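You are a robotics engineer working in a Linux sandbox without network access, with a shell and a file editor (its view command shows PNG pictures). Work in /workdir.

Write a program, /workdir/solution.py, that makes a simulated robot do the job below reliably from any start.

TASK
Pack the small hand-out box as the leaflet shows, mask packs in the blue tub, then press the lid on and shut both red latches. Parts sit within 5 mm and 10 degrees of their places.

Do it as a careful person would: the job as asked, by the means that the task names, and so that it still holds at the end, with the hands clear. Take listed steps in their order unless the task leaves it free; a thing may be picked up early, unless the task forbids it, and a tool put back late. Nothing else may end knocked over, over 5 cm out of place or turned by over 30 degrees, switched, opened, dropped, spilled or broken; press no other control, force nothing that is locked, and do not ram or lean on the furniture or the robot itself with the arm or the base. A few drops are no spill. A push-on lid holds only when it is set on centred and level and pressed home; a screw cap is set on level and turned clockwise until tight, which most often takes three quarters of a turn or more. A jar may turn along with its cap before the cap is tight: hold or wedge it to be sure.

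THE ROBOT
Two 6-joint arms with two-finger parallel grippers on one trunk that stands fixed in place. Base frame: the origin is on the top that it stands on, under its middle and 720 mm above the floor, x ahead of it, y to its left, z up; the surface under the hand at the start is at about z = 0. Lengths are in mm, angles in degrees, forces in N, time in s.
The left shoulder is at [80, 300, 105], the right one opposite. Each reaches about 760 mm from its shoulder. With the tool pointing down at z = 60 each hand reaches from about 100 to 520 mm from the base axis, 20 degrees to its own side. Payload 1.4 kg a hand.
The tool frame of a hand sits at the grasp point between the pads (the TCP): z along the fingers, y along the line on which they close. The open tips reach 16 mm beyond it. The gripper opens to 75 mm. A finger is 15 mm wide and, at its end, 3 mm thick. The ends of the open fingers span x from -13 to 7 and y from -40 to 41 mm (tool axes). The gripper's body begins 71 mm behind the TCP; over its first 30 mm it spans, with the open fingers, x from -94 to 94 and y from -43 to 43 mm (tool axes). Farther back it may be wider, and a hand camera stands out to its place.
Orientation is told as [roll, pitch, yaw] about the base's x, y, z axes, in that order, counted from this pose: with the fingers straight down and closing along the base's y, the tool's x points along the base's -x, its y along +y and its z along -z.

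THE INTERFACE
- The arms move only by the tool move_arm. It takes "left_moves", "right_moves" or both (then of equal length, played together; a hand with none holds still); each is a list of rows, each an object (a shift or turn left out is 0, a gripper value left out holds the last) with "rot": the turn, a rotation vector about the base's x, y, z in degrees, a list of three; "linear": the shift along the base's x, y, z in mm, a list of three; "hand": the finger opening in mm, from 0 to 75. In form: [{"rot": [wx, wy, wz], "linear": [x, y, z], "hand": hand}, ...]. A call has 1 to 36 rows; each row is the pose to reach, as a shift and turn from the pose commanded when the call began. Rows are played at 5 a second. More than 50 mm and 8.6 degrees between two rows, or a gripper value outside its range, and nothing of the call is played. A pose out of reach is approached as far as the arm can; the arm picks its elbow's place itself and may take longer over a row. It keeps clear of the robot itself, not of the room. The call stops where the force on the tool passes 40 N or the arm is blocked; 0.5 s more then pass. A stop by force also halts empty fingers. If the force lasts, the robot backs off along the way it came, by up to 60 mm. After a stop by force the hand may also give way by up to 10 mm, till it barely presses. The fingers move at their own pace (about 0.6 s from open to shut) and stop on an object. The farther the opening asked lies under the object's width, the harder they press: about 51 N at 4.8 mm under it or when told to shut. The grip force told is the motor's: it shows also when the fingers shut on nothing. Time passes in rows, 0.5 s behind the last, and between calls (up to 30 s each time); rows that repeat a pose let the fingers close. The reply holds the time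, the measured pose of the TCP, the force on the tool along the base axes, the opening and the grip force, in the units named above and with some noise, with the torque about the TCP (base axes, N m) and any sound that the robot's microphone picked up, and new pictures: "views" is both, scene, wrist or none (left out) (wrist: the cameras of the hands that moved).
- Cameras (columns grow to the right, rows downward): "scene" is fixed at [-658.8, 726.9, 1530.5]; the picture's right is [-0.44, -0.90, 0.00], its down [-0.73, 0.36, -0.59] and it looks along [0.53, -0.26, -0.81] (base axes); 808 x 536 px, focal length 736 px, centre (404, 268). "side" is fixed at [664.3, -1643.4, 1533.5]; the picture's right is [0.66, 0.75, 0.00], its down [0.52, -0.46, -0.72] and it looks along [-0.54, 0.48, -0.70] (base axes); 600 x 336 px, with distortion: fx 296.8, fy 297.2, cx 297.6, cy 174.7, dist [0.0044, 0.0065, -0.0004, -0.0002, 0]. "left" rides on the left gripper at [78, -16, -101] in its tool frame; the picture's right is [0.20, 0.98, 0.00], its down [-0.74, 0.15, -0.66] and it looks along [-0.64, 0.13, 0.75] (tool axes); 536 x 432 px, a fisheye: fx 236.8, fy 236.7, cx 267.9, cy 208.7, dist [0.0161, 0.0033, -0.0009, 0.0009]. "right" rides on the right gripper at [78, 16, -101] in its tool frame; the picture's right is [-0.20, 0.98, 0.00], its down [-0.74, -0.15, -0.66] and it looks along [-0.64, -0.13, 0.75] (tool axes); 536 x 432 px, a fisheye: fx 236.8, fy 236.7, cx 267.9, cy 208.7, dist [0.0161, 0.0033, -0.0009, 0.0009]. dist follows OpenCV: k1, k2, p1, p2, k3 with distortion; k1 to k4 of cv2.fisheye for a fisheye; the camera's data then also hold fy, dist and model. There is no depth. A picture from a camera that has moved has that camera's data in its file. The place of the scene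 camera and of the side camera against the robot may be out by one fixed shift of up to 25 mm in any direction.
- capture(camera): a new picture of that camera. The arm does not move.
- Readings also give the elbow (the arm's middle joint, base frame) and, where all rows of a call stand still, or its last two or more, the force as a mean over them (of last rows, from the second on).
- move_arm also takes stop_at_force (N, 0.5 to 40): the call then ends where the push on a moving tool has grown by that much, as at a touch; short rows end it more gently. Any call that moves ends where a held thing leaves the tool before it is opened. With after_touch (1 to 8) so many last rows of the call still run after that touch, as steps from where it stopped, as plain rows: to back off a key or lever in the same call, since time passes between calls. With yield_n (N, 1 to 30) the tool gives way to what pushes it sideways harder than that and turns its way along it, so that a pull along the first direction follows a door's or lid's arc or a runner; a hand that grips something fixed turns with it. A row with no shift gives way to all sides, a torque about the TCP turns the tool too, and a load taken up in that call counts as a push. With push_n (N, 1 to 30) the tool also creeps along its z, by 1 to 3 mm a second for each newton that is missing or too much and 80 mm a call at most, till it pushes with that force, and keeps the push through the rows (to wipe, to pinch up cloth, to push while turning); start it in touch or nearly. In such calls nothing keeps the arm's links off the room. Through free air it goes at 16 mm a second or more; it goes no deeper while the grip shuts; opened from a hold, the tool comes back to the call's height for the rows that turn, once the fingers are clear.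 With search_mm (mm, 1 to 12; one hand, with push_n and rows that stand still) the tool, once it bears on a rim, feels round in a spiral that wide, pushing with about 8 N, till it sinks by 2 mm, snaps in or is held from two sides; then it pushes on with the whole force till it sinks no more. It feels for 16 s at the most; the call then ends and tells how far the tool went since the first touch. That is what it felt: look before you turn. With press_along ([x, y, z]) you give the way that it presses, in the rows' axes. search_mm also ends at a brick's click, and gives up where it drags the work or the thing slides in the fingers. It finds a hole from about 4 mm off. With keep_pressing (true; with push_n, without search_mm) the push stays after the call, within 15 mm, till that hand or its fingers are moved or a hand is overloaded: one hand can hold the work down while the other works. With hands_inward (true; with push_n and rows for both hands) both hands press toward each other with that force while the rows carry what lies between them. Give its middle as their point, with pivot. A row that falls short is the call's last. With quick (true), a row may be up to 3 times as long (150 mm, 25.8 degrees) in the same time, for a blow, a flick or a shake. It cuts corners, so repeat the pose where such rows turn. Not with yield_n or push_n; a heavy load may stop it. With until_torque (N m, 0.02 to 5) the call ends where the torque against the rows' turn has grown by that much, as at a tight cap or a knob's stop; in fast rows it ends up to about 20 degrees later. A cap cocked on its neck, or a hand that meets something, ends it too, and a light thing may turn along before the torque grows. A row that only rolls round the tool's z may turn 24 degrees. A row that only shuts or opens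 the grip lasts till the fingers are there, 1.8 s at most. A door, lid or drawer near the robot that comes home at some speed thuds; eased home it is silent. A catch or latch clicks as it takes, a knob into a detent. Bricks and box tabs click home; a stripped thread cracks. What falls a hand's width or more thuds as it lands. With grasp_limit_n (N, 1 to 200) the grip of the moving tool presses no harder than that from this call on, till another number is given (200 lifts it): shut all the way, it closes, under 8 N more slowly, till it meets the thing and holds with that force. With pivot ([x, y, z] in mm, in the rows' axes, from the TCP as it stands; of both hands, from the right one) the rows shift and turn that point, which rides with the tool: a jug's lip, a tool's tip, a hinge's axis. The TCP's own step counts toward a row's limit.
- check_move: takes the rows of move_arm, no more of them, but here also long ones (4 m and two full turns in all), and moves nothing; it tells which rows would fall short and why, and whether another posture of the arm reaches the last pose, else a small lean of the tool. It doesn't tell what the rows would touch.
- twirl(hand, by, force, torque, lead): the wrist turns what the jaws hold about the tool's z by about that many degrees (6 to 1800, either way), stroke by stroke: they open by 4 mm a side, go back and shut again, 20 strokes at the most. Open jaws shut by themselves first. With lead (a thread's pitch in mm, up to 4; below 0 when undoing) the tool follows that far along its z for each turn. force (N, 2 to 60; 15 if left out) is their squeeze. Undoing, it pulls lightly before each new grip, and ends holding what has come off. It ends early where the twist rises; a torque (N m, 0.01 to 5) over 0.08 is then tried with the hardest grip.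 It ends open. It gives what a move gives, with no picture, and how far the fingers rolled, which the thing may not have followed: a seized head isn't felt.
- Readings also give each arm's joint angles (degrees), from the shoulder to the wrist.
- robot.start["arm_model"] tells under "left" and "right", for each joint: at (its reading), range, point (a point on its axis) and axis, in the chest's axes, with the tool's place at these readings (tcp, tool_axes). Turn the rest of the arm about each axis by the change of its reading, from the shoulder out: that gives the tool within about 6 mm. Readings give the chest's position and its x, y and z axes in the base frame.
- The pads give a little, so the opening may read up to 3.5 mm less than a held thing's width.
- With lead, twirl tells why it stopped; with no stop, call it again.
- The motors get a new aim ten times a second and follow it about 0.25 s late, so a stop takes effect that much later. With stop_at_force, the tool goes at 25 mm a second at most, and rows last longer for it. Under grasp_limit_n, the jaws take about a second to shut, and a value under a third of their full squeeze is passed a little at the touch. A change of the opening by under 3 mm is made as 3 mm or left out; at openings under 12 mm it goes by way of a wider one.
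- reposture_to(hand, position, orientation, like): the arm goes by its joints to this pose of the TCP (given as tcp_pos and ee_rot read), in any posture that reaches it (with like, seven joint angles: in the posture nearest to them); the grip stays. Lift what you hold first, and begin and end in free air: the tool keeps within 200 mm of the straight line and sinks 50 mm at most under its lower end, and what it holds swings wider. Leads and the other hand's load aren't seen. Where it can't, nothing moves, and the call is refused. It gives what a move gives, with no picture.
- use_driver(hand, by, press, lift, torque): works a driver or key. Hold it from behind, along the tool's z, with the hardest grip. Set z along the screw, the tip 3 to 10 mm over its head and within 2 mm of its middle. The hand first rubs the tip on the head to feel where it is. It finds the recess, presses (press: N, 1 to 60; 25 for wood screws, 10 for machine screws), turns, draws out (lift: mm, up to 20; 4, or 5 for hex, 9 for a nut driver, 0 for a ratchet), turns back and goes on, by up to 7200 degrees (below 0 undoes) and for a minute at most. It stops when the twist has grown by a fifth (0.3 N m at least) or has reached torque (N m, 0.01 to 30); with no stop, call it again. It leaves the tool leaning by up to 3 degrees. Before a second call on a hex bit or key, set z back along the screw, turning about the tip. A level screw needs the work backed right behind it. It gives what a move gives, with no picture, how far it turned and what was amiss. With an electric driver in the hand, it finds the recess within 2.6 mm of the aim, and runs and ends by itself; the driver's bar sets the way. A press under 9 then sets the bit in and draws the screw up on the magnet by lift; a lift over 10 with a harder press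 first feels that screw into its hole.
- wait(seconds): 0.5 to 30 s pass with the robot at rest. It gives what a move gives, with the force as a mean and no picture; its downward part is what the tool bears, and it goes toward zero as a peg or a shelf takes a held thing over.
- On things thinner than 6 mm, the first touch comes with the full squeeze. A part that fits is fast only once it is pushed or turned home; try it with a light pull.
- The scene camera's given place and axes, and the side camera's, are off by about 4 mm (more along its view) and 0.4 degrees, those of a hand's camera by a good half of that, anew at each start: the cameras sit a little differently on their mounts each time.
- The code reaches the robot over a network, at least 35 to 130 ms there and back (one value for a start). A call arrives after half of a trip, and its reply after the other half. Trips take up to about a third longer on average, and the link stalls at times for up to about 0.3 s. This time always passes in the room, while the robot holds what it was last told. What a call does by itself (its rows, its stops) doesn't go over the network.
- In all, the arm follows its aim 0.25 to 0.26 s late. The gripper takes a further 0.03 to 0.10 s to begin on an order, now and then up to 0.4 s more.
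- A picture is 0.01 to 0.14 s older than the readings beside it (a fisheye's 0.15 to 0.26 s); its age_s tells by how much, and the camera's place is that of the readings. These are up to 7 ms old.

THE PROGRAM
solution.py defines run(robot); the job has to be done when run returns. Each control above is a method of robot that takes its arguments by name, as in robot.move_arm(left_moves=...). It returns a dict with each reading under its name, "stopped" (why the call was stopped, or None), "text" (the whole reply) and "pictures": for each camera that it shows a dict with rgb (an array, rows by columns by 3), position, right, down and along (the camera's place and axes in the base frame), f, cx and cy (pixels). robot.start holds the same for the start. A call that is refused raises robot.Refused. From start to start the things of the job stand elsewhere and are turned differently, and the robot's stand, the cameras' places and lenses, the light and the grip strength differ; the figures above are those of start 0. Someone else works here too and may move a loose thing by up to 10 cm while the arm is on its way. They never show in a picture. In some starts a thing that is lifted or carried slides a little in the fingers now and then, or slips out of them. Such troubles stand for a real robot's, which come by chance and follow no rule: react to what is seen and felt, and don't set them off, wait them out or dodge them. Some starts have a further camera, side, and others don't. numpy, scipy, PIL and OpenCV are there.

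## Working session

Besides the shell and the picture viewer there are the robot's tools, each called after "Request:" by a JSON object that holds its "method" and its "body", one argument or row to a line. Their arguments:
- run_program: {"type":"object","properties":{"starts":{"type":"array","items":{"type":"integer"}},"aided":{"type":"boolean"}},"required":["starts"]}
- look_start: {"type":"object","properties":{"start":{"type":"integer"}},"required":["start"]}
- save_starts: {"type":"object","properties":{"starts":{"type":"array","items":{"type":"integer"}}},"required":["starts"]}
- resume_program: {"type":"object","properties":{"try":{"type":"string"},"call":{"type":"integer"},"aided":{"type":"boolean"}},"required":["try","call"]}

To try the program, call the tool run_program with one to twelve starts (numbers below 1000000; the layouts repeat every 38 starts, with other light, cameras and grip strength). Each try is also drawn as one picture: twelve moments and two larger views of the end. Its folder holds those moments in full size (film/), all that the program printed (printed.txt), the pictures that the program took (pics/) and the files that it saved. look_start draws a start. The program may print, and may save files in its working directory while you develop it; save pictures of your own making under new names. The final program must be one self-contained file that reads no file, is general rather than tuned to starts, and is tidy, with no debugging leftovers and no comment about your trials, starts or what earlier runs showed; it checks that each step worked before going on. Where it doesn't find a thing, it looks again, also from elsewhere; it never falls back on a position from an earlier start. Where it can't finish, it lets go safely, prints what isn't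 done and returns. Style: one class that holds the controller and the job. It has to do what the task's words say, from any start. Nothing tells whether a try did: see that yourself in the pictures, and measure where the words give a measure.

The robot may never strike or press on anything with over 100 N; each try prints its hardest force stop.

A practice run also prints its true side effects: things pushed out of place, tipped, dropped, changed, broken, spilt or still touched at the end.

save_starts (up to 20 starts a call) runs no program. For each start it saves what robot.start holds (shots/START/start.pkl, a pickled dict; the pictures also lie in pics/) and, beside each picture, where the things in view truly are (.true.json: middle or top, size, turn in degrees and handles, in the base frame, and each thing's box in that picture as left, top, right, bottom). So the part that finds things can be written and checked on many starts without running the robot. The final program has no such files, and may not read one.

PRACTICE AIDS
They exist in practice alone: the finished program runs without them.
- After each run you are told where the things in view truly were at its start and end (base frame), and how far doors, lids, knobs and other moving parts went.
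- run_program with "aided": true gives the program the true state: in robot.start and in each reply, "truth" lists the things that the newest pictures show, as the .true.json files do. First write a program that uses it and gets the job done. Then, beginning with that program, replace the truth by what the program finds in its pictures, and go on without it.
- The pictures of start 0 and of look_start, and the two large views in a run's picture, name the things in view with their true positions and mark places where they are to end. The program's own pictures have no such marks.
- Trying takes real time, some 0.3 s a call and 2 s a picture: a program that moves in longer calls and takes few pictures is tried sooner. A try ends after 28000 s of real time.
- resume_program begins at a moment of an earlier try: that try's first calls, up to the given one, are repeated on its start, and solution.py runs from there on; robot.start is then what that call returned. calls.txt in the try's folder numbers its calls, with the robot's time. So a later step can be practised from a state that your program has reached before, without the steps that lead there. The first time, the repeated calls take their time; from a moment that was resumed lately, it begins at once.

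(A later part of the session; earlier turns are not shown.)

```bash
cd /workdir/dev; sed -n 401,770p job.py
```

```text
        slid = self.scene.slid(self.shot(hand), thing)
        if not slid:
            self.scene.loosen([thing], thing.play(), apply(thing.T, thing.grip.at))
        lost = self.look(hand)
        self.note('   in hand', gap(thing.T, was), self.width(hand), 'SLID' * slid)  #D
        return lost

    @staticmethod
    def aim(thing, frame, place):
        """Tells for each height the tool's pose that holds a thing over a place on the frame (or on the table), as last seen."""
        return lambda rise: raised(frame.T @ place if frame else place, rise) @ inv(thing.T)

    def height(self, hand, thing, goal):
        return gap(self.tool(hand) @ thing.T, goal(0) @ thing.T)[2]

    def hover(self, hand, thing, goal, entry):
        """Carries a thing to above its goal, and looks."""
        self.travel(hand, self.scene.aloft(hand, goal(entry + 9), self.bulk(hand)), look=True, wind=True)
        self.scene.shaken()
        return self.check_load(hand, thing)

    def come_over(self, hand, thing, goal, entry):
        """Brings a thing from there to just over the mouth of its place."""
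        self.sink(hand, goal(entry + 9))
        self.check_load(hand, thing)
        self.note('   over', gap(self.tool(hand) @ thing.T, goal(0) @ thing.T))  #D
        self.line_up(hand, goal, entry + 3, 1.2)

    def lower(self, hand, thing, goal, to, within, pushes=(0, 1)):
        """Lowers a thing to a height over its goal, or until it stands. Tells whether it came within so much of that."""
        for push in pushes:
            self.glide(hand, goal(to), 4, gently=push)
            self.note('   down', to, gap(self.tool(hand) @ thing.T, goal(0) @ thing.T))  #D
            if self.height(hand, thing, goal) < to + within:
                return True
        return False

    def enter(self, hand, thing, frame, place, slants):
        """Brings a thing a little way into the mouth of its place. Tells whether it went in. A slant is an end and an angle:
        a pack goes in with that end first, leans it on the slot's wall, and is levelled there."""
        entry = ENTRY[thing.kind]

        def goal(end, angle, shift):
            return self.aim(thing, frame, slanted(place, end, angle, shift))

        end, angle = next((slant for slant in slants if self.scene.can_visit(
            hand, thing, [goal(*slant, -4.5)(rise) for rise in (entry - 16, entry + 9)])), (0, 0))
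        self.note('   slant', end, angle)  #D
        self.hover(hand, thing, goal(end, angle, -4.5), entry)
        self.come_over(hand, thing, goal(end, angle, -4.5), entry)
        if not self.lower(hand, thing, goal(end, angle, -4.5), entry - 16, 5):
            return False
        for angle, shift in ((angle, 4), (0, 6)) if end else ():
            self.glide(hand, goal(end, angle, shift)(entry - 15), 3, gently=3)
            self.note('   leant', gap(self.tool(hand) @ thing.T, goal(end, angle, 0)(entry - 15) @ thing.T))  #D
        return True

    def insert(self, hand, thing, frame, place):
        """Lowers a carried thing into its place on the frame. Tells whether it stands as deep as it should."""
        goal, inward = self.aim(thing, frame, place), -np.sign(place[0, 0])
        slants = [(inward, 12), (-inward, 12), (inward, 8), (-inward, 8)]
        for dodge in DODGES:
            hooked = thing.kind == 'wipes' or thing.kind == 'mask' and thing.knocked
            if self.enter(hand, thing, frame, pose(dodge) @ place, slants * hooked):
                self.lower(hand, thing, goal, -4, 8)
                if self.height(hand, thing, goal) < 8.5:
                    return True
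            thing.knocked = True
            self.hover(hand, thing, goal, ENTRY[thing.kind])
            swung = norm(gap(inv(thing.T), thing.grip.G)[3:])
            if swung > 15 and thing.kind != 'bottle' or not self.scene.can_visit(hand, thing, [goal(0), goal(ENTRY[thing.kind])]):
                break
        return False

    def seat(self, hand, lid, box, place):
        """Sets the lid on the box and presses it home. The lid hides the box, so the box is first looked at from either side."""
        goal = self.aim(lid, box, place)
        for _ in range(2):
            for y in sorted((-110, 110), key=lambda y: norm((apply(box.T, (0, y, 0)) - self.tool(hand)[:3, 3])[:2])):
                sides = [self.aim(lid, box, pose((x, y, 0)) @ place) for x in (0, -50, 50, -100, 100)]
                tools = np.array([self.scene.aloft(hand, side(34), self.bulk(hand)) for side in sides])
                fine = (self.scene.faults(tools, self.bulk(hand)) < 30) & (margin(self.scene.readings(hand, tools)) > 1)
                if fine.any():
                    self.hover(hand, lid, sides[np.argmax(fine)], 25)
            self.travel(hand, self.scene.aloft(hand, goal(30), self.bulk(hand)), wind=True)
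            self.come_over(hand, lid, goal, ENTRY['lid'])
            rest = self.force(hand)
            self.heard.clear()
            self.glide(hand, goal(-4), 4, gently=0)
            for radius in (0, 6, 11):
                if radius:
                    self.wiggle(hand, radius)
                self.note('   lid at', radius, gap(self.tool(hand) @ lid.T, goal(0) @ lid.T))  #D
                if self.height(hand, lid, goal) < 6:
                    self.press(hand, np.zeros(3), rest, 'snap')
                if 'snap' in self.heard:
                    return True
        return False

    def stand(self, hand, thing, frame, place):
        """Stands a carried thing on a free spot."""
        goal = self.aim(thing, frame, place)
        if thing.knocked:
            self.travel(hand, self.scene.aloft(hand, goal(40), self.bulk(hand)), wind=True)
            self.sink(hand, goal(35))
        else:
            self.hover(hand, thing, goal, 10)
            self.come_over(hand, thing, goal, 10)
        self.lower(hand, thing, goal, -4, 8, (0, 1, 5))
        self.let_go(hand, thing, [raised(laid(thing.kind, self.tool(hand) @ thing.T), place[2, 3] if frame else 0)])

    def let_go(self, hand, thing, guesses):
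        """Opens the hand a little, lifts it off to one side and sees in which of the guessed poses the thing has come to rest."""
        scene = self.scene
        scene.release(thing, self.tool(hand), (2, 2, 1.5, 2, 1.5, 2))
        self.fingers(hand, thing.grip.thickness + 2 * (10 if thing.kind == 'lid' else RELEASE))
        way = scene.climb(hand, self.tool(hand), self.bulk(hand), 35)
        asides = np.array([scene.eased(hand, pose(y * way[-1][:3, 1] * (1, 1, 0) + 10 * UP) @ way[-1]) for y in (-80, 80)])
        self.go(hand, way[1:] + [asides[np.argmin(scene.visit_costs(hand, asides, Room([]), 30, 0))]], look=True)
        self.scene.shaken()
        self.judge(hand, thing, guesses)

    def judge(self, hand, thing, guesses):
        """Finds from the newest picture how a thing rests, and whether that is in its place."""
        container = self.container(thing.kind)
        before = container.T
        self.look(hand, thing)
        shot = self.shot(hand)
        shot.slack = self.slack[hand]
        if not self.scene.settle(shot, thing, [container.T @ inv(before) @ T for T in guesses]):
            self.note('NOT SEEN', shot.tried)  #D
            self.forget(thing, thing.T)
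            return
        shift, turn = self.misfit(thing, thing.T)
        thing.packed = 'snap' in self.heard if thing.kind == 'lid' else norm(shift) < 6 and turn < 8
        if thing.packed and thing.kind != 'lid':
            self.scene.tie(thing, container, self.nearest_place(thing.kind, thing.T))
        self.note('rests', shift, turn, thing.packed, shot.tried)  #D
        self.robot.looked(self, shot)  #D

    def restings(self, thing, T):
        """The ways a thing near T may rest at its place: right, or a pack with one end up on the slot's wall."""
        place = self.nearest_place(thing.kind, T)
        angle = np.degrees(np.arcsin((ENTRY[thing.kind] - 6) / 100))
        return [place] + [slanted(place, end, angle, -5) for end in (1, -1) if thing.kind in ('mask', 'wipes')]

    def deliver(self, hand, thing, place):
        """Packs a carried thing."""
        if not (self.seat if thing.kind == 'lid' else self.insert)(hand, thing, self.container(thing.kind), place):
            raise Setback(f'a {thing.kind} would not go in')
        self.let_go(hand, thing, self.restings(thing, self.tool(hand) @ thing.T))

    def set_aside(self, thing):
        """Stands a carried thing on the table near by."""
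        if thing.knocked and thing.kind != 'bottle':
            thing.T = inv(thing.grip.G)
        self.park(other(thing.holder))
        self.stand(thing.holder, thing, None, self.scene.aside(thing.holder, thing, self.tool(thing.holder)))

    def pass_over(self, thing):
        """Holds out a thing that was picked up lying, and takes it by its top with the other hand."""
        giver, scene = thing.holder, self.scene
        carry = scene.handover(thing, giver, thing.T, thing.grip.thickness)
        self.note('==== pass', carry.cost, *([] if carry.grip is None else [carry.grip.at, carry.grip.G[0, 2], carry.place[:3, 3], carry.place[2, :3]]))  #D
        if carry.cost == np.inf:
            self.set_aside(thing)
            return
        thing.tries[carry.hand] += 1
        self.park(carry.hand)
        self.travel(giver, carry.place @ inv(thing.T), look=True)
        self.check_load(giver, thing)
        carry.thing = scene.add(thing.kind, self.tool(giver) @ thing.T, (2, 2, 3, 1.5, 1.5, 1.5))
        try:
            self.take(carry)
        finally:
            if carry.thing in scene.things:
                scene.remove(thing if carry.thing.holder else carry.thing)
        if carry.thing.holder:
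            self.fingers(giver, thing.grip.opening(0, 9))
            self.glide(giver, self.tool(giver) @ pose((0, 0, -80)), 12)
            self.swing_out(giver)
            self.park(giver)
            self.mind_load(carry.hand)
            scene.loosen([carry.thing], (1.5, 0.2, 1, 0.3, 3, 0.3), apply(carry.thing.T, carry.grip.at))

    def drag(self, carry, squeeze):
        """Slides a thing over the table."""
        hand, thing = carry.hand, carry.thing
        if not self.reach(carry):
            return
        self.fingers(hand, 0, grasp_limit_n=squeeze)
        hold = inv(thing.T) @ self.tool(hand)
        d = gap(carry.place @ carry.turn, thing.T)
        self.go(hand, [raised(nudge(thing.T, d * f), 1) @ hold for f in np.linspace(0.1, 1, 10)], 0.35)
        self.glide(hand, carry.place @ carry.turn @ hold)
        T = self.tool(hand) @ inv(hold)
        self.note('dragged', gap(T, carry.place @ carry.turn))  #D
        self.fingers(hand, self.scene.opening(thing, carry.grip, carry.lean) + 4)
        thing.T = flat(*T[:2, 3], heading(T), thing.T[2, 3])
        self.scene.doubt(thing, STANDING / 2, anew=True)
        self.glide(hand, self.tool(hand) @ pose((0, 0, -30)), 10, look=True)
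        self.look(hand)

    def advance(self, kind):
        """Makes one trip toward packing the things of a kind. One that sits askew in the box is seen to first."""
        places, loose = self.vacant(kind), self.loose(kind)
        askew = [thing for thing in loose if self.scene.in_box(thing)]
        carry = self.scene.choose(askew or loose, places)
        if carry.cost == np.inf:
            next(self.sweep((askew or loose)[0].T[:3, 3]))
            raise Setback(f'a {kind} is out of reach')
        carry.thing.tries[carry.hand] += 1
        if carry.place is None:
            self.note('==== pick', carry.thing.kind, carry.hand, carry.cost, 'lean', carry.lean, 'at', carry.grip.at, carry.grip.G[:3, 2], carry.thing.middle())  #D
            self.take(carry)
            return
        final = any(carry.place is place for place in places)
        frame = self.container(kind) if final else self.all('box')[0] if carry.place[2, 3] > 9 else None
        place = (inv(frame.T) if frame else np.eye(4)) @ carry.place @ carry.end_turn
        self.note('====', kind, carry.hand, carry.cost, 'lean', carry.lean, 'at', carry.grip.at, carry.thing.T[:2, 3], '->', place[:3, 3], 'drag' * carry.drag)  #D
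        if carry.drag:
            self.drag(carry, 10)
        elif self.take(carry):
            if final:
                self.deliver(carry.hand, carry.thing, place)
            else:
                self.stand(carry.hand, carry.thing, frame, place)

    # ------------------------------------------------------------ the latches

    def sight(self, hand, lid, turn):
        """Looks at a latch. Returns its hinge and its angle; the angle is None if the latch doesn't show."""
        shot = self.shot(hand)
        self.scene.doubt(lid, (3, 3, 0.3, 0.1, 0.1, 0.8))
        self.look(hand)
        expected = lid.T @ turn @ HINGE
        hinge, angle, share = self.scene.sight_latch(shot, expected)
        self.note('latch', angle, (inv(expected) @ hinge)[:3, 3], share)  #D
        if share < 0.6:
            return expected, None
        if norm(gap(hinge, expected)) > 8:
            lid.T = hinge @ inv(turn @ HINGE)
        return hinge, angle

    def swing(self, hand, hinge, R):
        """Lifts a latch up to its catch with the side of the closed fingers."""
        self.go(hand, [hinge @ before_latch(R, 45)], 0.4)
        self.glide(hand, hinge @ before_latch(R, 30))
        if not self.glide(hand, hinge @ before_latch(R, 0), 5, gently=3) and gap(self.tool(hand), hinge @ before_latch(R, 0))[2] > 4:
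            return
        self.glide(hand, hinge @ pose((2, 0, 0)) @ behind_latch(R, -12))
        end = hinge @ pose((-3, 0, 0)) @ behind_latch(R, 88)
        arc = [self.reading(hand, hinge @ behind_latch(R, angle)) for angle in range(-10, 89, 7)]
        if self.play(hand, [self.read(hand)] + arc):
            self.glide(hand, end)
        self.note('   swung', overhang(R), hinge[:3, :3].T @ gap(self.tool(hand), end)[:3], self.force(hand))  #D
        self.glide(hand, pose(18 * hinge[:3, 0]) @ self.tool(hand))

    def fasten(self, lid, turn):
        """Shuts one latch: swings it up, then presses on its lip. Tells whether it is home."""
        hinge = lid.T @ turn @ HINGE
        _, hand, swinging, pressing = self.scene.latching(hinge)
        self.note('==== latch', hand, hinge[:2, 3])  #D
        self.park(other(hand), bool(hinge[0, 3] < 200))
        self.heard.clear()
        self.travel(hand, hinge @ before_latch(swinging, 70), 0, look=True)
        hinge, angle = self.sight(hand, lid, turn)
        if angle is None:
            return False
        if angle < 72:
            self.swing(hand, hinge, swinging)
        self.travel(hand, raised(hinge @ on_latch(pressing, 82), 20), look=True)
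        hinge, angle = self.sight(hand, lid, turn)
        if 'click' not in self.heard and (angle or 0) > 68:
            def goal(rise):
                return raised(hinge @ on_latch(pressing, min(angle, 86)), rise)

            self.line_up(hand, goal, 12, 1.5)
            rest = self.force(hand)
            self.glide(hand, goal(-5), 3, gently=0)
            self.note('   touch', hinge[:3, :3].T @ gap(self.tool(hand), goal(0))[:3])  #D
            self.press(hand, -0.42 * hinge[:3, 0], rest, 'click')
            self.lift(hand, 20, look=True)
            angle = self.sight(hand, lid, turn)[1]
        return 'click' in self.heard and (angle or 0) > 62

    def shift_box(self, carry):
        """Slides the closed box by the bar on its lid."""
        if carry.cost == np.inf:
            raise Setback('the bar on the lid is out of reach')
        lid = carry.thing
        self.note('==== room', carry.hand, carry.cost, gap(carry.place, lid.T))  #D
        lid.tries[carry.hand] += 1
        try:
            self.drag(carry, SQUEEZE['lid'])
        finally:
            lid.T = lid.T @ inv(carry.turn)

    def close(self):
        """Makes one move toward shutting the latches. From now on the lid stands for the whole box."""
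        lid = self.all('lid')[0]
        if self.home is None:
            self.home, lid.tries = lid.T, dict.fromkeys(SIDE, 0)
            for thing in [thing for thing in self.scene.things if thing is not lid]:
                self.scene.remove(thing)
        carry = self.scene.make_room(lid, self.unlatched)
        if carry:
            self.shift_box(carry)
            return
        self.unlatched.reverse()
        if self.fasten(lid, self.unlatched[0]):
            self.unlatched.pop(0)

    def displaced(self):
        """Whether the closed box stands well off its place."""
        off = np.zeros(6) if self.home is None else gap(self.all('lid')[0].T, self.home)
        return bool(norm(off[:2]) > 32 or abs(off[5]) > 20)

    # ------------------------------------------------------------ the whole job

    def load(self):
        return next((thing for thing in self.scene.things if thing.holder), None)

    def missing(self):
        """What is still to be done, in its order."""
        parts = [kind for kind in ORDER for _ in range(COUNTS[kind] - sum(thing.packed for thing in self.all(kind)))]
        return parts * ('lid' in parts) + ['latch'] * len(self.unlatched) + ['box back in its place'] * self.displaced()

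    def step(self):
        """Does the next thing that the job needs."""
        kind = self.missing()[0]
        if not self.scene.things:
            self.survey()
        elif self.astray:
            self.find_kit()
        elif self.load():
            (self.set_aside if self.load().grip.by_top else self.pass_over)(self.load())
        elif kind == 'latch':
            self.close()
        elif kind not in ORDER:
            self.shift_box(self.scene.bring_home(self.all('lid')[0], self.home))
        elif self.lacking() and (self.last_seen is not None or not self.loose(kind)):
            self.search()
        else:
            self.advance(kind)

    def attempt(self, action, *args):
        try:
            action(*args)
        except (Setback, self.robot.Refused) as why:
            self.note('SETBACK', why)  #D
            print('Setback:', why)

    def run(self):
        steps = Counter()
        while self.missing() and steps[len(self.missing())] < PATIENCE:
            self.robot.checkpoint(self)  #D
            steps[len(self.missing())] += 1
            self.attempt(self.step)
        self.robot.checkpoint(self)  #D
        if self.load():
            self.attempt(self.set_aside, self.load())
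        for hand in SIDE:
            self.attempt(self.park, hand)
        print('Not done: ' + ', '.join(self.missing()) if self.missing() else 'The box is packed and shut.')
```

```bash
cd /workdir/dev; cat find.py
```

```text
from see import *

# ---------------------------------------------------------------- finding things

CELL = 3.0
GRID = np.stack(np.meshgrid(np.arange(0, 790, CELL), np.arange(-790, 950, CELL), indexing='ij'), -1)
# What each kind shows from above: colour, height, half length, half width.
TOPS = {'mask': (GREEN, 56, 49, 8.5), 'wipes': (BLUE, 54, 46, 10), 'bottle': (ORANGE, 59, 9, 9),
        'tub': (DARK, 35, 55, 94), 'lid': (RED, 31, 59, 8.5)}
COUNTS = {'tub': 1, 'lid': 1, 'mask': 5, 'wipes': 5, 'bottle': 5}


def plan_view(shots, images, z, grow=0, grid=GRID):
    """A map of the level z, as images from the shots agree on it."""
    P = np.dstack([grid, np.full(grid.shape[:2], z)])
    total, weights = 0, 0.03
    for shot, image in zip(shots, images):
        uv, away = shot.project(P), norm(P - shot.T[:3, 3])
        weight = sample(shot.clear, uv) * (300 / np.maximum(away, 250)) ** 2 * (shot.T[2, 3] - z) / away
        patch = sample(image * shot.clear, uv)
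        if grow:
            patch = cv2.dilate(cv2.blur(patch, (5, 5)), cv2.getStructuringElement(cv2.MORPH_ELLIPSE, (grow, grow)))
        total, weights = total + weight * patch, weights + weight
    return (total / weights).astype(np.float32)


def peaks(scores, yaws, apart, count, least):
    """The best places in a stack of score maps, one map for each yaw."""
    best, which, out = np.max(scores, 0), np.argmax(scores, 0), []
    while len(out) < count and best.max() > least:
        at = np.unravel_index(np.argmax(best), best.shape)
        out.append((best[at], flat(*GRID[at], yaws[which[at]])))
        best[norm(GRID - GRID[at]) < apart] = 0
    return out


def patch_places(shots, colour, z, length, width, count):
    """Places where a rectangle of one colour stands out at the level z."""
    view, yaws = plan_view(shots, [shot.patches[colour] for shot in shots], z), np.arange(0, 180, 180 if length == width else 5)
    n = int((np.hypot(length, width) + 12) / CELL)
    around = np.stack(np.meshgrid(*[np.arange(-n, n + 1) * CELL] * 2, indexing='ij'), -1)
    scores = []
    for yaw in yaws:
        outside = np.max(np.abs(around @ rz(yaw)[:2, :2]) - (length, width), -1)
        inner, rim = ramp(-outside, 0, 3), ramp(outside, 1, 4) * (outside < 12)
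        scores.append(cv2.filter2D(view, -1, inner / inner.sum() - 0.7 * rim / rim.sum(), borderType=cv2.BORDER_CONSTANT))
    return peaks(scores, yaws, max(min(length, width) + 12, 0.6 * length), count, 0.15)


def box_places(shots):
    """Places with a red latch at either end."""
    view = cv2.GaussianBlur(plan_view(shots, [shot.patches[RED] for shot in shots], 62, 9), (0, 0), 4)
    yaws = np.arange(0, 180, 2)
    ends = [[sample(view, (GRID - GRID[0, 0] + s * 175 * rz(yaw)[:2, 0])[..., ::-1] / CELL) for s in (1, -1)] for yaw in yaws]
    return peaks([np.sqrt(a * b) for a, b in ends], yaws, 50, 3, 0.1)


def coloured(kind):
    """The coloured parts of a kind as convex bodies, each with its colour and the way it faces."""
    return [(colour, np.vstack([V + s * (0.2 + half * UP) for s in (1, -1)]), facing)
            for colour, half, V, facing in MARKS[kind] if colour not in (GREY, LIGHT)]


def skin(kind):
    """Points on the coloured parts of a kind, with the area that each stands for along its normal, and with its colour."""
    rng, parts = np.random.default_rng(0), np.zeros((0, 7))
    for colour, V, facing in coloured(kind):
        body = ConvexHull(V)
        triangles, normals = V[body.simplices], body.equations[:, :3]
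        areas = norm(np.cross(triangles[:, 1] - triangles[:, 0], triangles[:, 2] - triangles[:, 0])) / 2
        areas *= np.sum(normals * (triangles[:, 0] - MIDDLE[kind]) * (facing or 1), 1) > 1
        n = int(np.sqrt(areas.sum()) * 1.2)
        k = np.searchsorted(np.cumsum(areas), (np.arange(n) + 0.5) * areas.sum() / n)
        P = np.sum(rng.dirichlet(np.ones(3), n)[..., None] * triangles[k], 1)
        covered = np.max(parts[:, :3] @ normals.T + body.equations[:, 3], 1) < 1
        parts = np.vstack([parts[~covered], np.c_[P, normals[k] * areas.sum() / n, np.full(n, colour)]])
    return parts


def likeness(shots, news, points, Ts):
    """For each pose of a skin, how much of what is new in the shots it accounts for."""
    P, N, total = carried(Ts, points), carried(Ts, points[:, 3:6]) - Ts[:, None, :3, 3], 0
    for shot, new in zip(shots, news):
        rays, uv = shot.T[:3, 3] - P, shot.project(P)
        uv[..., 1] = uv[..., 1].clip(0, ROWS - 1) + ROWS * points[:, 6]
        seen = np.maximum(np.sum(N * rays, 2), 0) * (300 / norm(rays)) ** 2 / norm(rays)
        total = total + np.sum(sample(np.vstack(new), uv) * seen, 1)
    return total


def laid(kind, T):
    """The pose nearest to T in which a thing rests flat on the table."""
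    middle = MIDDLE[kind]
    if kind == 'bottle' and abs(T[2, 2]) < 0.7:
        T = T @ flat(0, 0, np.degrees(np.arctan2(T[2, 1], T[2, 0])))
    level = T[2, :3] * (np.abs(T[2, :3]) == np.abs(T[2, :3]).max())
    R = Rotation.align_vectors([UP], [T[:3, :3] @ level])[0].as_matrix() @ T[:3, :3]
    return pose(apply(T, middle) * (1, 1, 0) + UP * (np.abs(R[2]) @ (BOUNDS[kind][1] - middle)), R) @ pose(-middle)


def topsy_turvy(shots, T):
    """Whether the bold line on the label of a wipes pack at T lies below its middle."""
    lead, xs = 0, np.linspace(-21, 21, 22)
    for shot in shots:
        eye = apply(inv(T), shot.T[:3, 3])
        uv = shot.project(apply(T, [[(x, 10.5 * np.sign(eye[1]), 28.6 + s * z) for x in xs for z in (4.5, 6.5, 8.5)] for s in (1, -1)]))
        if shot.sees(uv).all():
            upper, lower = np.log(sample(shot.rgb, uv)[..., 0].mean(1) + 1)
            lead += (upper - lower) * abs(eye[1]) / norm(eye) ** 3
    return lead > 0


class Finder(Scene):
    """A scene that can also find its things."""

    def richest(self, shots, things):
        for shot in shots:
            self.aim(shot)
        counts = [np.sum(self.edges(shot, things)['scale']) for shot in shots]
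        return [shots[i] for i in np.argsort(counts)[::-1] if counts[i] > 0]

    def all(self, kind):
        return [thing for thing in self.things if thing.kind == kind]

    def kit(self):
        """The box and all that is packed in it."""
        return self.all('box') + [thing for thing in self.things if thing.packed]

    def shaken(self, by=1.0):
        """Allows that the box has been nudged, with all that is in it."""
        self.loosen(self.kit(), np.multiply(by, (1, 1, 0, 0, 0, 0.3)), self.kit()[0].T[:3, 3])

    def find_wall(self, shots):
        """Finds where the tan wall rises at the table's left end."""
        grid = np.moveaxis(np.mgrid[100:700:20, 600:1101:5], 0, -1)
        tan = plan_view(shots, [ramp(shot.maps[ORANGE], 0.1, 0.3) for shot in shots], 0, grid=grid)
        self.wall = grid[0, np.argmax(np.r_[np.percentile(tan, 70, 0)[:-1], 1] > 0.5), 1]

    def find_box(self, shots):
        """Finds the box, and with it the greater part of the arms' errors. Tells whether it did."""
        before, tried, box = self.state(), [(0.4, None)], self.all('box')[0]
        for _, T in box_places(shots):
            for turn in (0, 180):
                move = T @ flat(0, 0, turn) @ inv(box.T)
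                for thing in self.kit():
                    thing.T = move @ thing.T
                self.shaken(15)
                loose, good = self.cov.copy(), self.richest(shots, [box])[:8]
                for shot in good:
                    shot.slack = np.zeros(6)
                    self.seek(shot, [box])
                    if shot is good[0]:
                        self.seek(shot, [box])
                    self.fit([shot], [box], (5, 4, 3), keep=self.support([shot], box)[0] > 0.4)
                self.cov = loose
                self.fit(good, [box], (4, 3), keep=False)
                tried.append((self.support(good, box)[0], self.state()) if good else tried[0])
                self.restore(before)
            if max(score for score, _ in tried) > 0.6:
                break
        state = max(tried, key=lambda found: found[0])[1]
        self.restore(state or before)
        for shot in shots:
            shot.slack = np.zeros(6)
            self.aim(shot)
        return state is not None

    def clashes(self, thing):
        """Whether a thing would share table room with another."""
        low, high = thing.bounds
        points = apply(thing.T, low + (high - low) * (0.12 + 0.19 * np.indices((5, 5, 5)).reshape(3, -1).T))
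        for other in self.things:
            if other is not thing and not other.holder:
                at = apply(inv(other.T), points)
                if np.all((at > other.bounds[0]) & (at < other.bounds[1]), 1).any():
                    return True
        return False

    def find(self, shots, kind, level=0.0):
        """Adds the things of a kind that are still missing, as far as the shots show them standing at a level."""
        missing, found = COUNTS[kind] - len(self.all(kind)), []
        colour, z, length, width = TOPS[kind]
        for score, T in patch_places(shots, colour, z + level, length, width, 3 * COUNTS[kind] + 2) if missing else []:
            before = self.state()
            thing = self.add(kind, raised(T, level), STANDING / (2, 2, 1, 1, 1, 2))
            good = [] if self.clashes(thing) else self.richest(shots, [thing])[:5]
            if good:
                slack = [shot.slack for shot in good]
                self.fit(good, [thing], (6, 4, 3), keep=False)
                found.append((score + self.support(good, thing)[0], thing.T, score))
                for shot, old in zip(good, slack):
                    shot.slack = old
            self.restore(before)
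        found.sort(key=lambda f: -f[0])
        self.found = (kind, [(round(float(f[2]), 2), round(float(f[0] - f[2]), 2)) for f in found][:missing + 1])  #D
        for score, T, _ in found:
            if missing and score > 1.2:
                thing = self.add(kind, T)
                if self.clashes(thing):
                    self.remove(thing)
                else:
                    missing -= 1
        for shot in shots:
            self.aim(shot)

    def news(self, shot):
        """For each colour, how much each pixel speaks for a thing that isn't known yet."""
        self.aim(shot)
        sketch, eye = np.zeros(shot.clear.shape, np.uint8), shot.T[:3, 3]
        for thing in sorted(self.things, key=lambda t: (t.kind not in ('box', 'tub'), -norm(t.T[:3, 3] - eye))):
            for colour, V, facing in coloured(thing.kind):
                if not thing.holder and (not facing or np.max((V * facing) @ apply(inv(thing.T), eye)) > 0):
                    shot.paint(sketch, apply(thing.T, V), BLUE if colour == DARK else colour)
        new = np.zeros((LIGHT,) + sketch.shape, np.float32)
        warm = cv2.morphologyEx(shot.maps[ORANGE].clip(0), cv2.MORPH_TOPHAT, np.ones((41, 41), np.uint8))
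        for colour, hue in {**shot.hues, ORANGE: ramp(warm, 0.02, 0.3) * (1 - shot.hues[RED])}.items():
            known = cv2.dilate(np.uint8(sketch == (BLUE if colour == DARK else colour)), np.ones((7, 7), np.uint8))
            new[colour] = np.minimum(hue - 0.25, 1 - known) * shot.clear
        return new

    def underneath(self, P):
        """How high the known things stand under each of the points."""
        tops = np.zeros(len(P))
        for thing in self.things:
            if not thing.holder:
                at = apply(inv(thing.T), P * (1, 1, 0) + thing.middle() * UP)
                over = np.all((at > thing.bounds[0] - 15) & (at < thing.bounds[1] + 15), 1)
                tops = np.maximum(tops, over * thing.top())
        return tops

    def tumble(self, shots, news, kind, seed):
        """The pose that looks most like the shots, of all in which a thing rests with a coloured part near the point seed."""
        rng, points, middle = np.random.default_rng(0), skin(kind), MIDDLE[kind]
        turn = Rotation.concatenate([Rotation.random(1500, rng), Rotation.from_euler('xz', np.c_[
            rng.choice((0, 90), 900), rng.uniform(0, 360, 900)], degrees=True)])
        at = seed + rng.normal(size=(2400, 3)) * (4, 4, 8) + turn.apply(middle - points[rng.integers(len(points), size=2400), :3])
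        for width in 0.7 ** np.arange(9):
            Ts = np.tile(np.eye(4), (len(at), 1, 1))
            Ts[:, :3, :3] = turn.as_matrix()
            lowest = at[:, 2] + carried(Ts, corners(BOUNDS[kind]) - middle)[..., 2].min(1)
            at[:, 2] += np.clip(lowest, -3, self.underneath(at) + 2) - lowest
            Ts[:, :3, 3] = at - turn.apply(middle)
            scores = likeness(shots, news, points, Ts)
            best = np.argsort(-scores)[:30]
            k, steps = np.tile(best, 20), rng.normal(size=(600, 6)) * width * (np.arange(600) >= 30)[:, None]
            turn, at = Rotation.from_rotvec(steps[:, 3:] * 20, degrees=True) * turn[k], at[k] + steps[:, :3] * 9
        return scores[best[0]], Ts[best[0]]

    def spot(self, shots, kind):
        """The pose of a thing of a kind that isn't known yet, however it lies, or None if the shots show no such thing."""
        news, colours, seeds, found = [self.news(shot) for shot in shots], list({part[0] for part in coloured(kind)}), [], [(0, None)]
        for z in range(14, 100, 14):
            view = cv2.GaussianBlur(plan_view(shots, [new[colours].max(0).clip(0) for new in news], z), (0, 0), 2)
            seeds += [(score, T[:3, 3] + UP * z) for score, T in peaks([view], [0], 60, 9, 0.1)]
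        seeds = [s for s in seeds if sum(shot.sees(shot.project(s[1][None]))[0] for shot in shots) > 1]
        self.found = []  #D
        while seeds and len(found) < 5:
            strength, seed = max(seeds, key=lambda s: s[0])
            score, T = self.tumble(shots, news, kind, seed)
            seeds = [s for s in seeds if norm((s[1] - seed)[:2]) > 45]
            thing = self.add(kind, T)
            good = self.richest(shots, [thing])
            self.snap(good, thing, pivoted(T, thing.middle()) * (3, 3, 3, 5, 5, 5))
            share = self.support(good, thing)[0] if len(good) > 1 else 0
            found.append((score * share * (share > 0.5), thing.T))
            self.found.append((strength, seed, share, score, thing.T))  #D
            self.remove(thing)
        return max(found, key=lambda f: f[0])[1]

    def enter(self, shots, kind, T):
        """Adds a thing that the shots show near T."""
        thing = self.add(kind, T, np.full(6, 0.1))
        self.loosen([thing], (3, 3, 3, 4, 4, 4), thing.middle())
        self.fit(shots, self.things)
        if kind == 'wipes' and topsy_turvy(shots, thing.T):
            thing.T = thing.T @ pose((0, 0, 57), rx(180))
            self.doubt(thing, np.full(6, 1.0), anew=True)
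        rest = laid(kind, thing.T)
        ends = [(x, 0, z) for x in thing.bounds[:, 0] * (kind != 'bottle') for z in thing.bounds[:, 2]]
        if np.abs(apply(thing.T, ends) - apply(rest, ends))[:, 2].max() < 5.5:
            thing.T = rest
            self.doubt(thing, STANDING / 3, anew=True)
        return thing

    def find_closed(self, shots):
        """Finds the closed box by its lid. Tells whether it did."""
        before, lid = self.state(), self.all('lid')[0]
        self.remove(lid)
        self.find(shots, 'lid', SEAT)
        found = [thing.T @ flat(0, 0, a) for thing in self.all('lid') for a in (0, 180)]
        self.restore(before)
        if found:
            lid.T = min(found, key=lambda T: norm(gap(T, lid.T)))
            self.doubt(lid, STANDING / 2, anew=True)
        return bool(found)

    def match(self, shot, things):
        """Fits the estimate to one picture. Returns for each thing that should show the share of it that does, and how large it is."""
        shot.slack = np.zeros(6)
        self.seek(shot, things)
        self.fit([shot], things)
        e = self.measure(shot, things, 3)
        return {self.things[k]: (e['good'][e['owner'] == k].mean(), np.sum(e['scale'][e['owner'] == k])) for k in np.unique(e['owner'])}

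    def follow(self, shot, unsure):
        """Updates the estimate, but for the unsure things, from a new picture. Returns the things that should show and don't."""
        self.doubt(shot.hand, ARM_DRIFT)
        box, before, things = self.kit()[0], self.state(), [thing for thing in self.things if thing not in unsure]
        shares = self.match(shot, things)
        share, size = shares.get(box, (1, 0))
        if share < 0.55 and size > 60:
            self.restore(before)
            self.shaken(14)
            shaken = self.state()
            if self.match(shot, things).get(box, (0, 0))[0] > share + 0.15:
                before = shaken
            self.restore(before)
            shares = self.match(shot, things)
        lost = [thing for thing, (share, size) in shares.items() if share < 0.3 and size > (60 if thing is box else 14) and not thing.holder]
        shot.shares = shares  #D
        if lost:
            self.restore(before)
            self.match(shot, [thing for thing in things if thing not in lost])
        return lost

    def slid(self, shot, thing):
        """Checks whether a held thing has slid or swung between the pads, and follows it if so."""
        start, at, tried = thing.T, apply(thing.T, thing.grip.at), []
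        swings = range(-48, 49, 8) if thing.swings() else [0]
        for swing, sink in [(0, 0)] + [(a, z) for a in swings for z in (0, 6, 12) if a or z]:
            thing.T = pose(at + UP * sink, ry(swing)) @ pose(-at) @ start
            evidence = self.snap([shot], thing, pivoted(thing.T, at) * 3 * thing.play())
            tried.append((evidence - 3 * bool(swing) - sink / 4, thing.T))
        thing.T = max(tried, key=lambda found: found[0])[1]
        moved = gap(thing.T, start)
        shot.tried = [(round(float(e)), round(gap(T, start)[4])) for e, T in tried]  #D
        if abs(moved[4]) < 5 and norm(moved[:3]) < 4:
            thing.T = start
            return False
        self.doubt(thing, np.full(6, 0.05), anew=True)
        self.loosen([thing], 2 * thing.play(), at)
        return True

    def settle(self, shot, thing, guesses):
        """Takes the pose near one of the guesses that fits the picture best; the first is the likeliest. Tells whether any fits."""
        tried = []
        self.aim(shot)
        for guess in guesses:
            thing.T = guess
            evidence = self.snap([shot], thing, pivoted(guess, guess[:3, 3]) * (2.5, 2.5, 0.7, 2, 1.5, 2))
            tried.append((evidence - 4 * bool(tried), thing.T))
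        thing.T = max(tried, key=lambda found: found[0])[1]
        share, count = self.support([shot], thing)
        shot.tried = [round(float(e)) for e, T in tried], round(float(share), 2), count  #D
        return share > 0.3 or count < 8

    def sight_latch(self, shot, hinge):
        """Where a latch's hinge is, how far the latch is swung up, and the share of it that the picture bears out."""
        def covered(blocks, T):
            mask = np.zeros(shot.clear.shape, np.uint8)
            for block in blocks:
                V = np.vstack([corners(block), corners(block) * (1, 0, 1)])
                cv2.fillConvexPoly(mask, cv2.convexHull((16 * shot.project(apply(T, V))).astype(np.int32)), 1, shift=4)
            return mask > 0

        def match(guess):
            latch = covered(LATCH, hinge @ pose(guess[:3], ry(-guess[3])))
            lid = covered([slab(110, 154, -50, 50, -4, 8)], hinge @ pose(guess[:3]) @ inv(HINGE))[latch]
            red, clear = shot.hues[RED][latch], shot.clear[latch]
            return np.sum((2 * red - 1 + lid * (1 - red)) * clear) - 50 * np.sum(np.log1p((guess[:3] / (2.5, 2.5, 0.8)) ** 2)), clear.sum()

        guesses = [np.array([x, 0, 0, angle], float) for x in range(-36, 37, 4) for angle in range(-12, 91, 11)]
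        found = []
        for best in sorted(guesses, key=lambda guess: -match(guess)[0])[:5]:
            for size in (2, 2, 1, 1, 1, 0.5, 0.5):
                steps = [(x, 0, 0, a) for x in (-1, 0, 1) for a in (-3, 0, 3)] + [(0, 1, 0, 0), (0, -1, 0, 0), (0, 0, 0.5, 0), (0, 0, -0.5, 0)]
                best = max(np.clip(best + size * np.array(steps), (-99, -9, -3, -14), (99, 9, 3, 92)), key=lambda guess: match(guess)[0])
            found.append((*match(best), best))
        score, area, best = max(found, key=lambda f: f[0])
        return hinge @ pose(best[:3]), best[3], (1 + score / max(area, 1)) / 2

    def grasp(self, thing, hand, tool, grip):
        """The pads have closed on a thing: they have centred it and turned it to lie flat on them."""
        T = inv(tool) @ thing.T
        at, across = apply(T, grip.at), T[:3, :3] @ grip.across
        turn = Rotation.align_vectors([(0, np.sign(across[1]), 0)], [across])[0].as_matrix()
        thing.T, thing.holder, thing.grip = pose(at * (1, 0, 1), turn) @ pose(-at) @ T, hand, grip
        self.doubt(thing, np.full(6, 0.05), anew=True)
        self.loosen([thing], (0.6, 0.4, 1.5, 0.5, 1, 0.5), apply(thing.T, grip.at))

    def release(self, thing, tool, doubt):
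        thing.T, thing.holder, thing.knocked = tool @ thing.T, None, False
        self.doubt(thing, doubt, anew=True)
```

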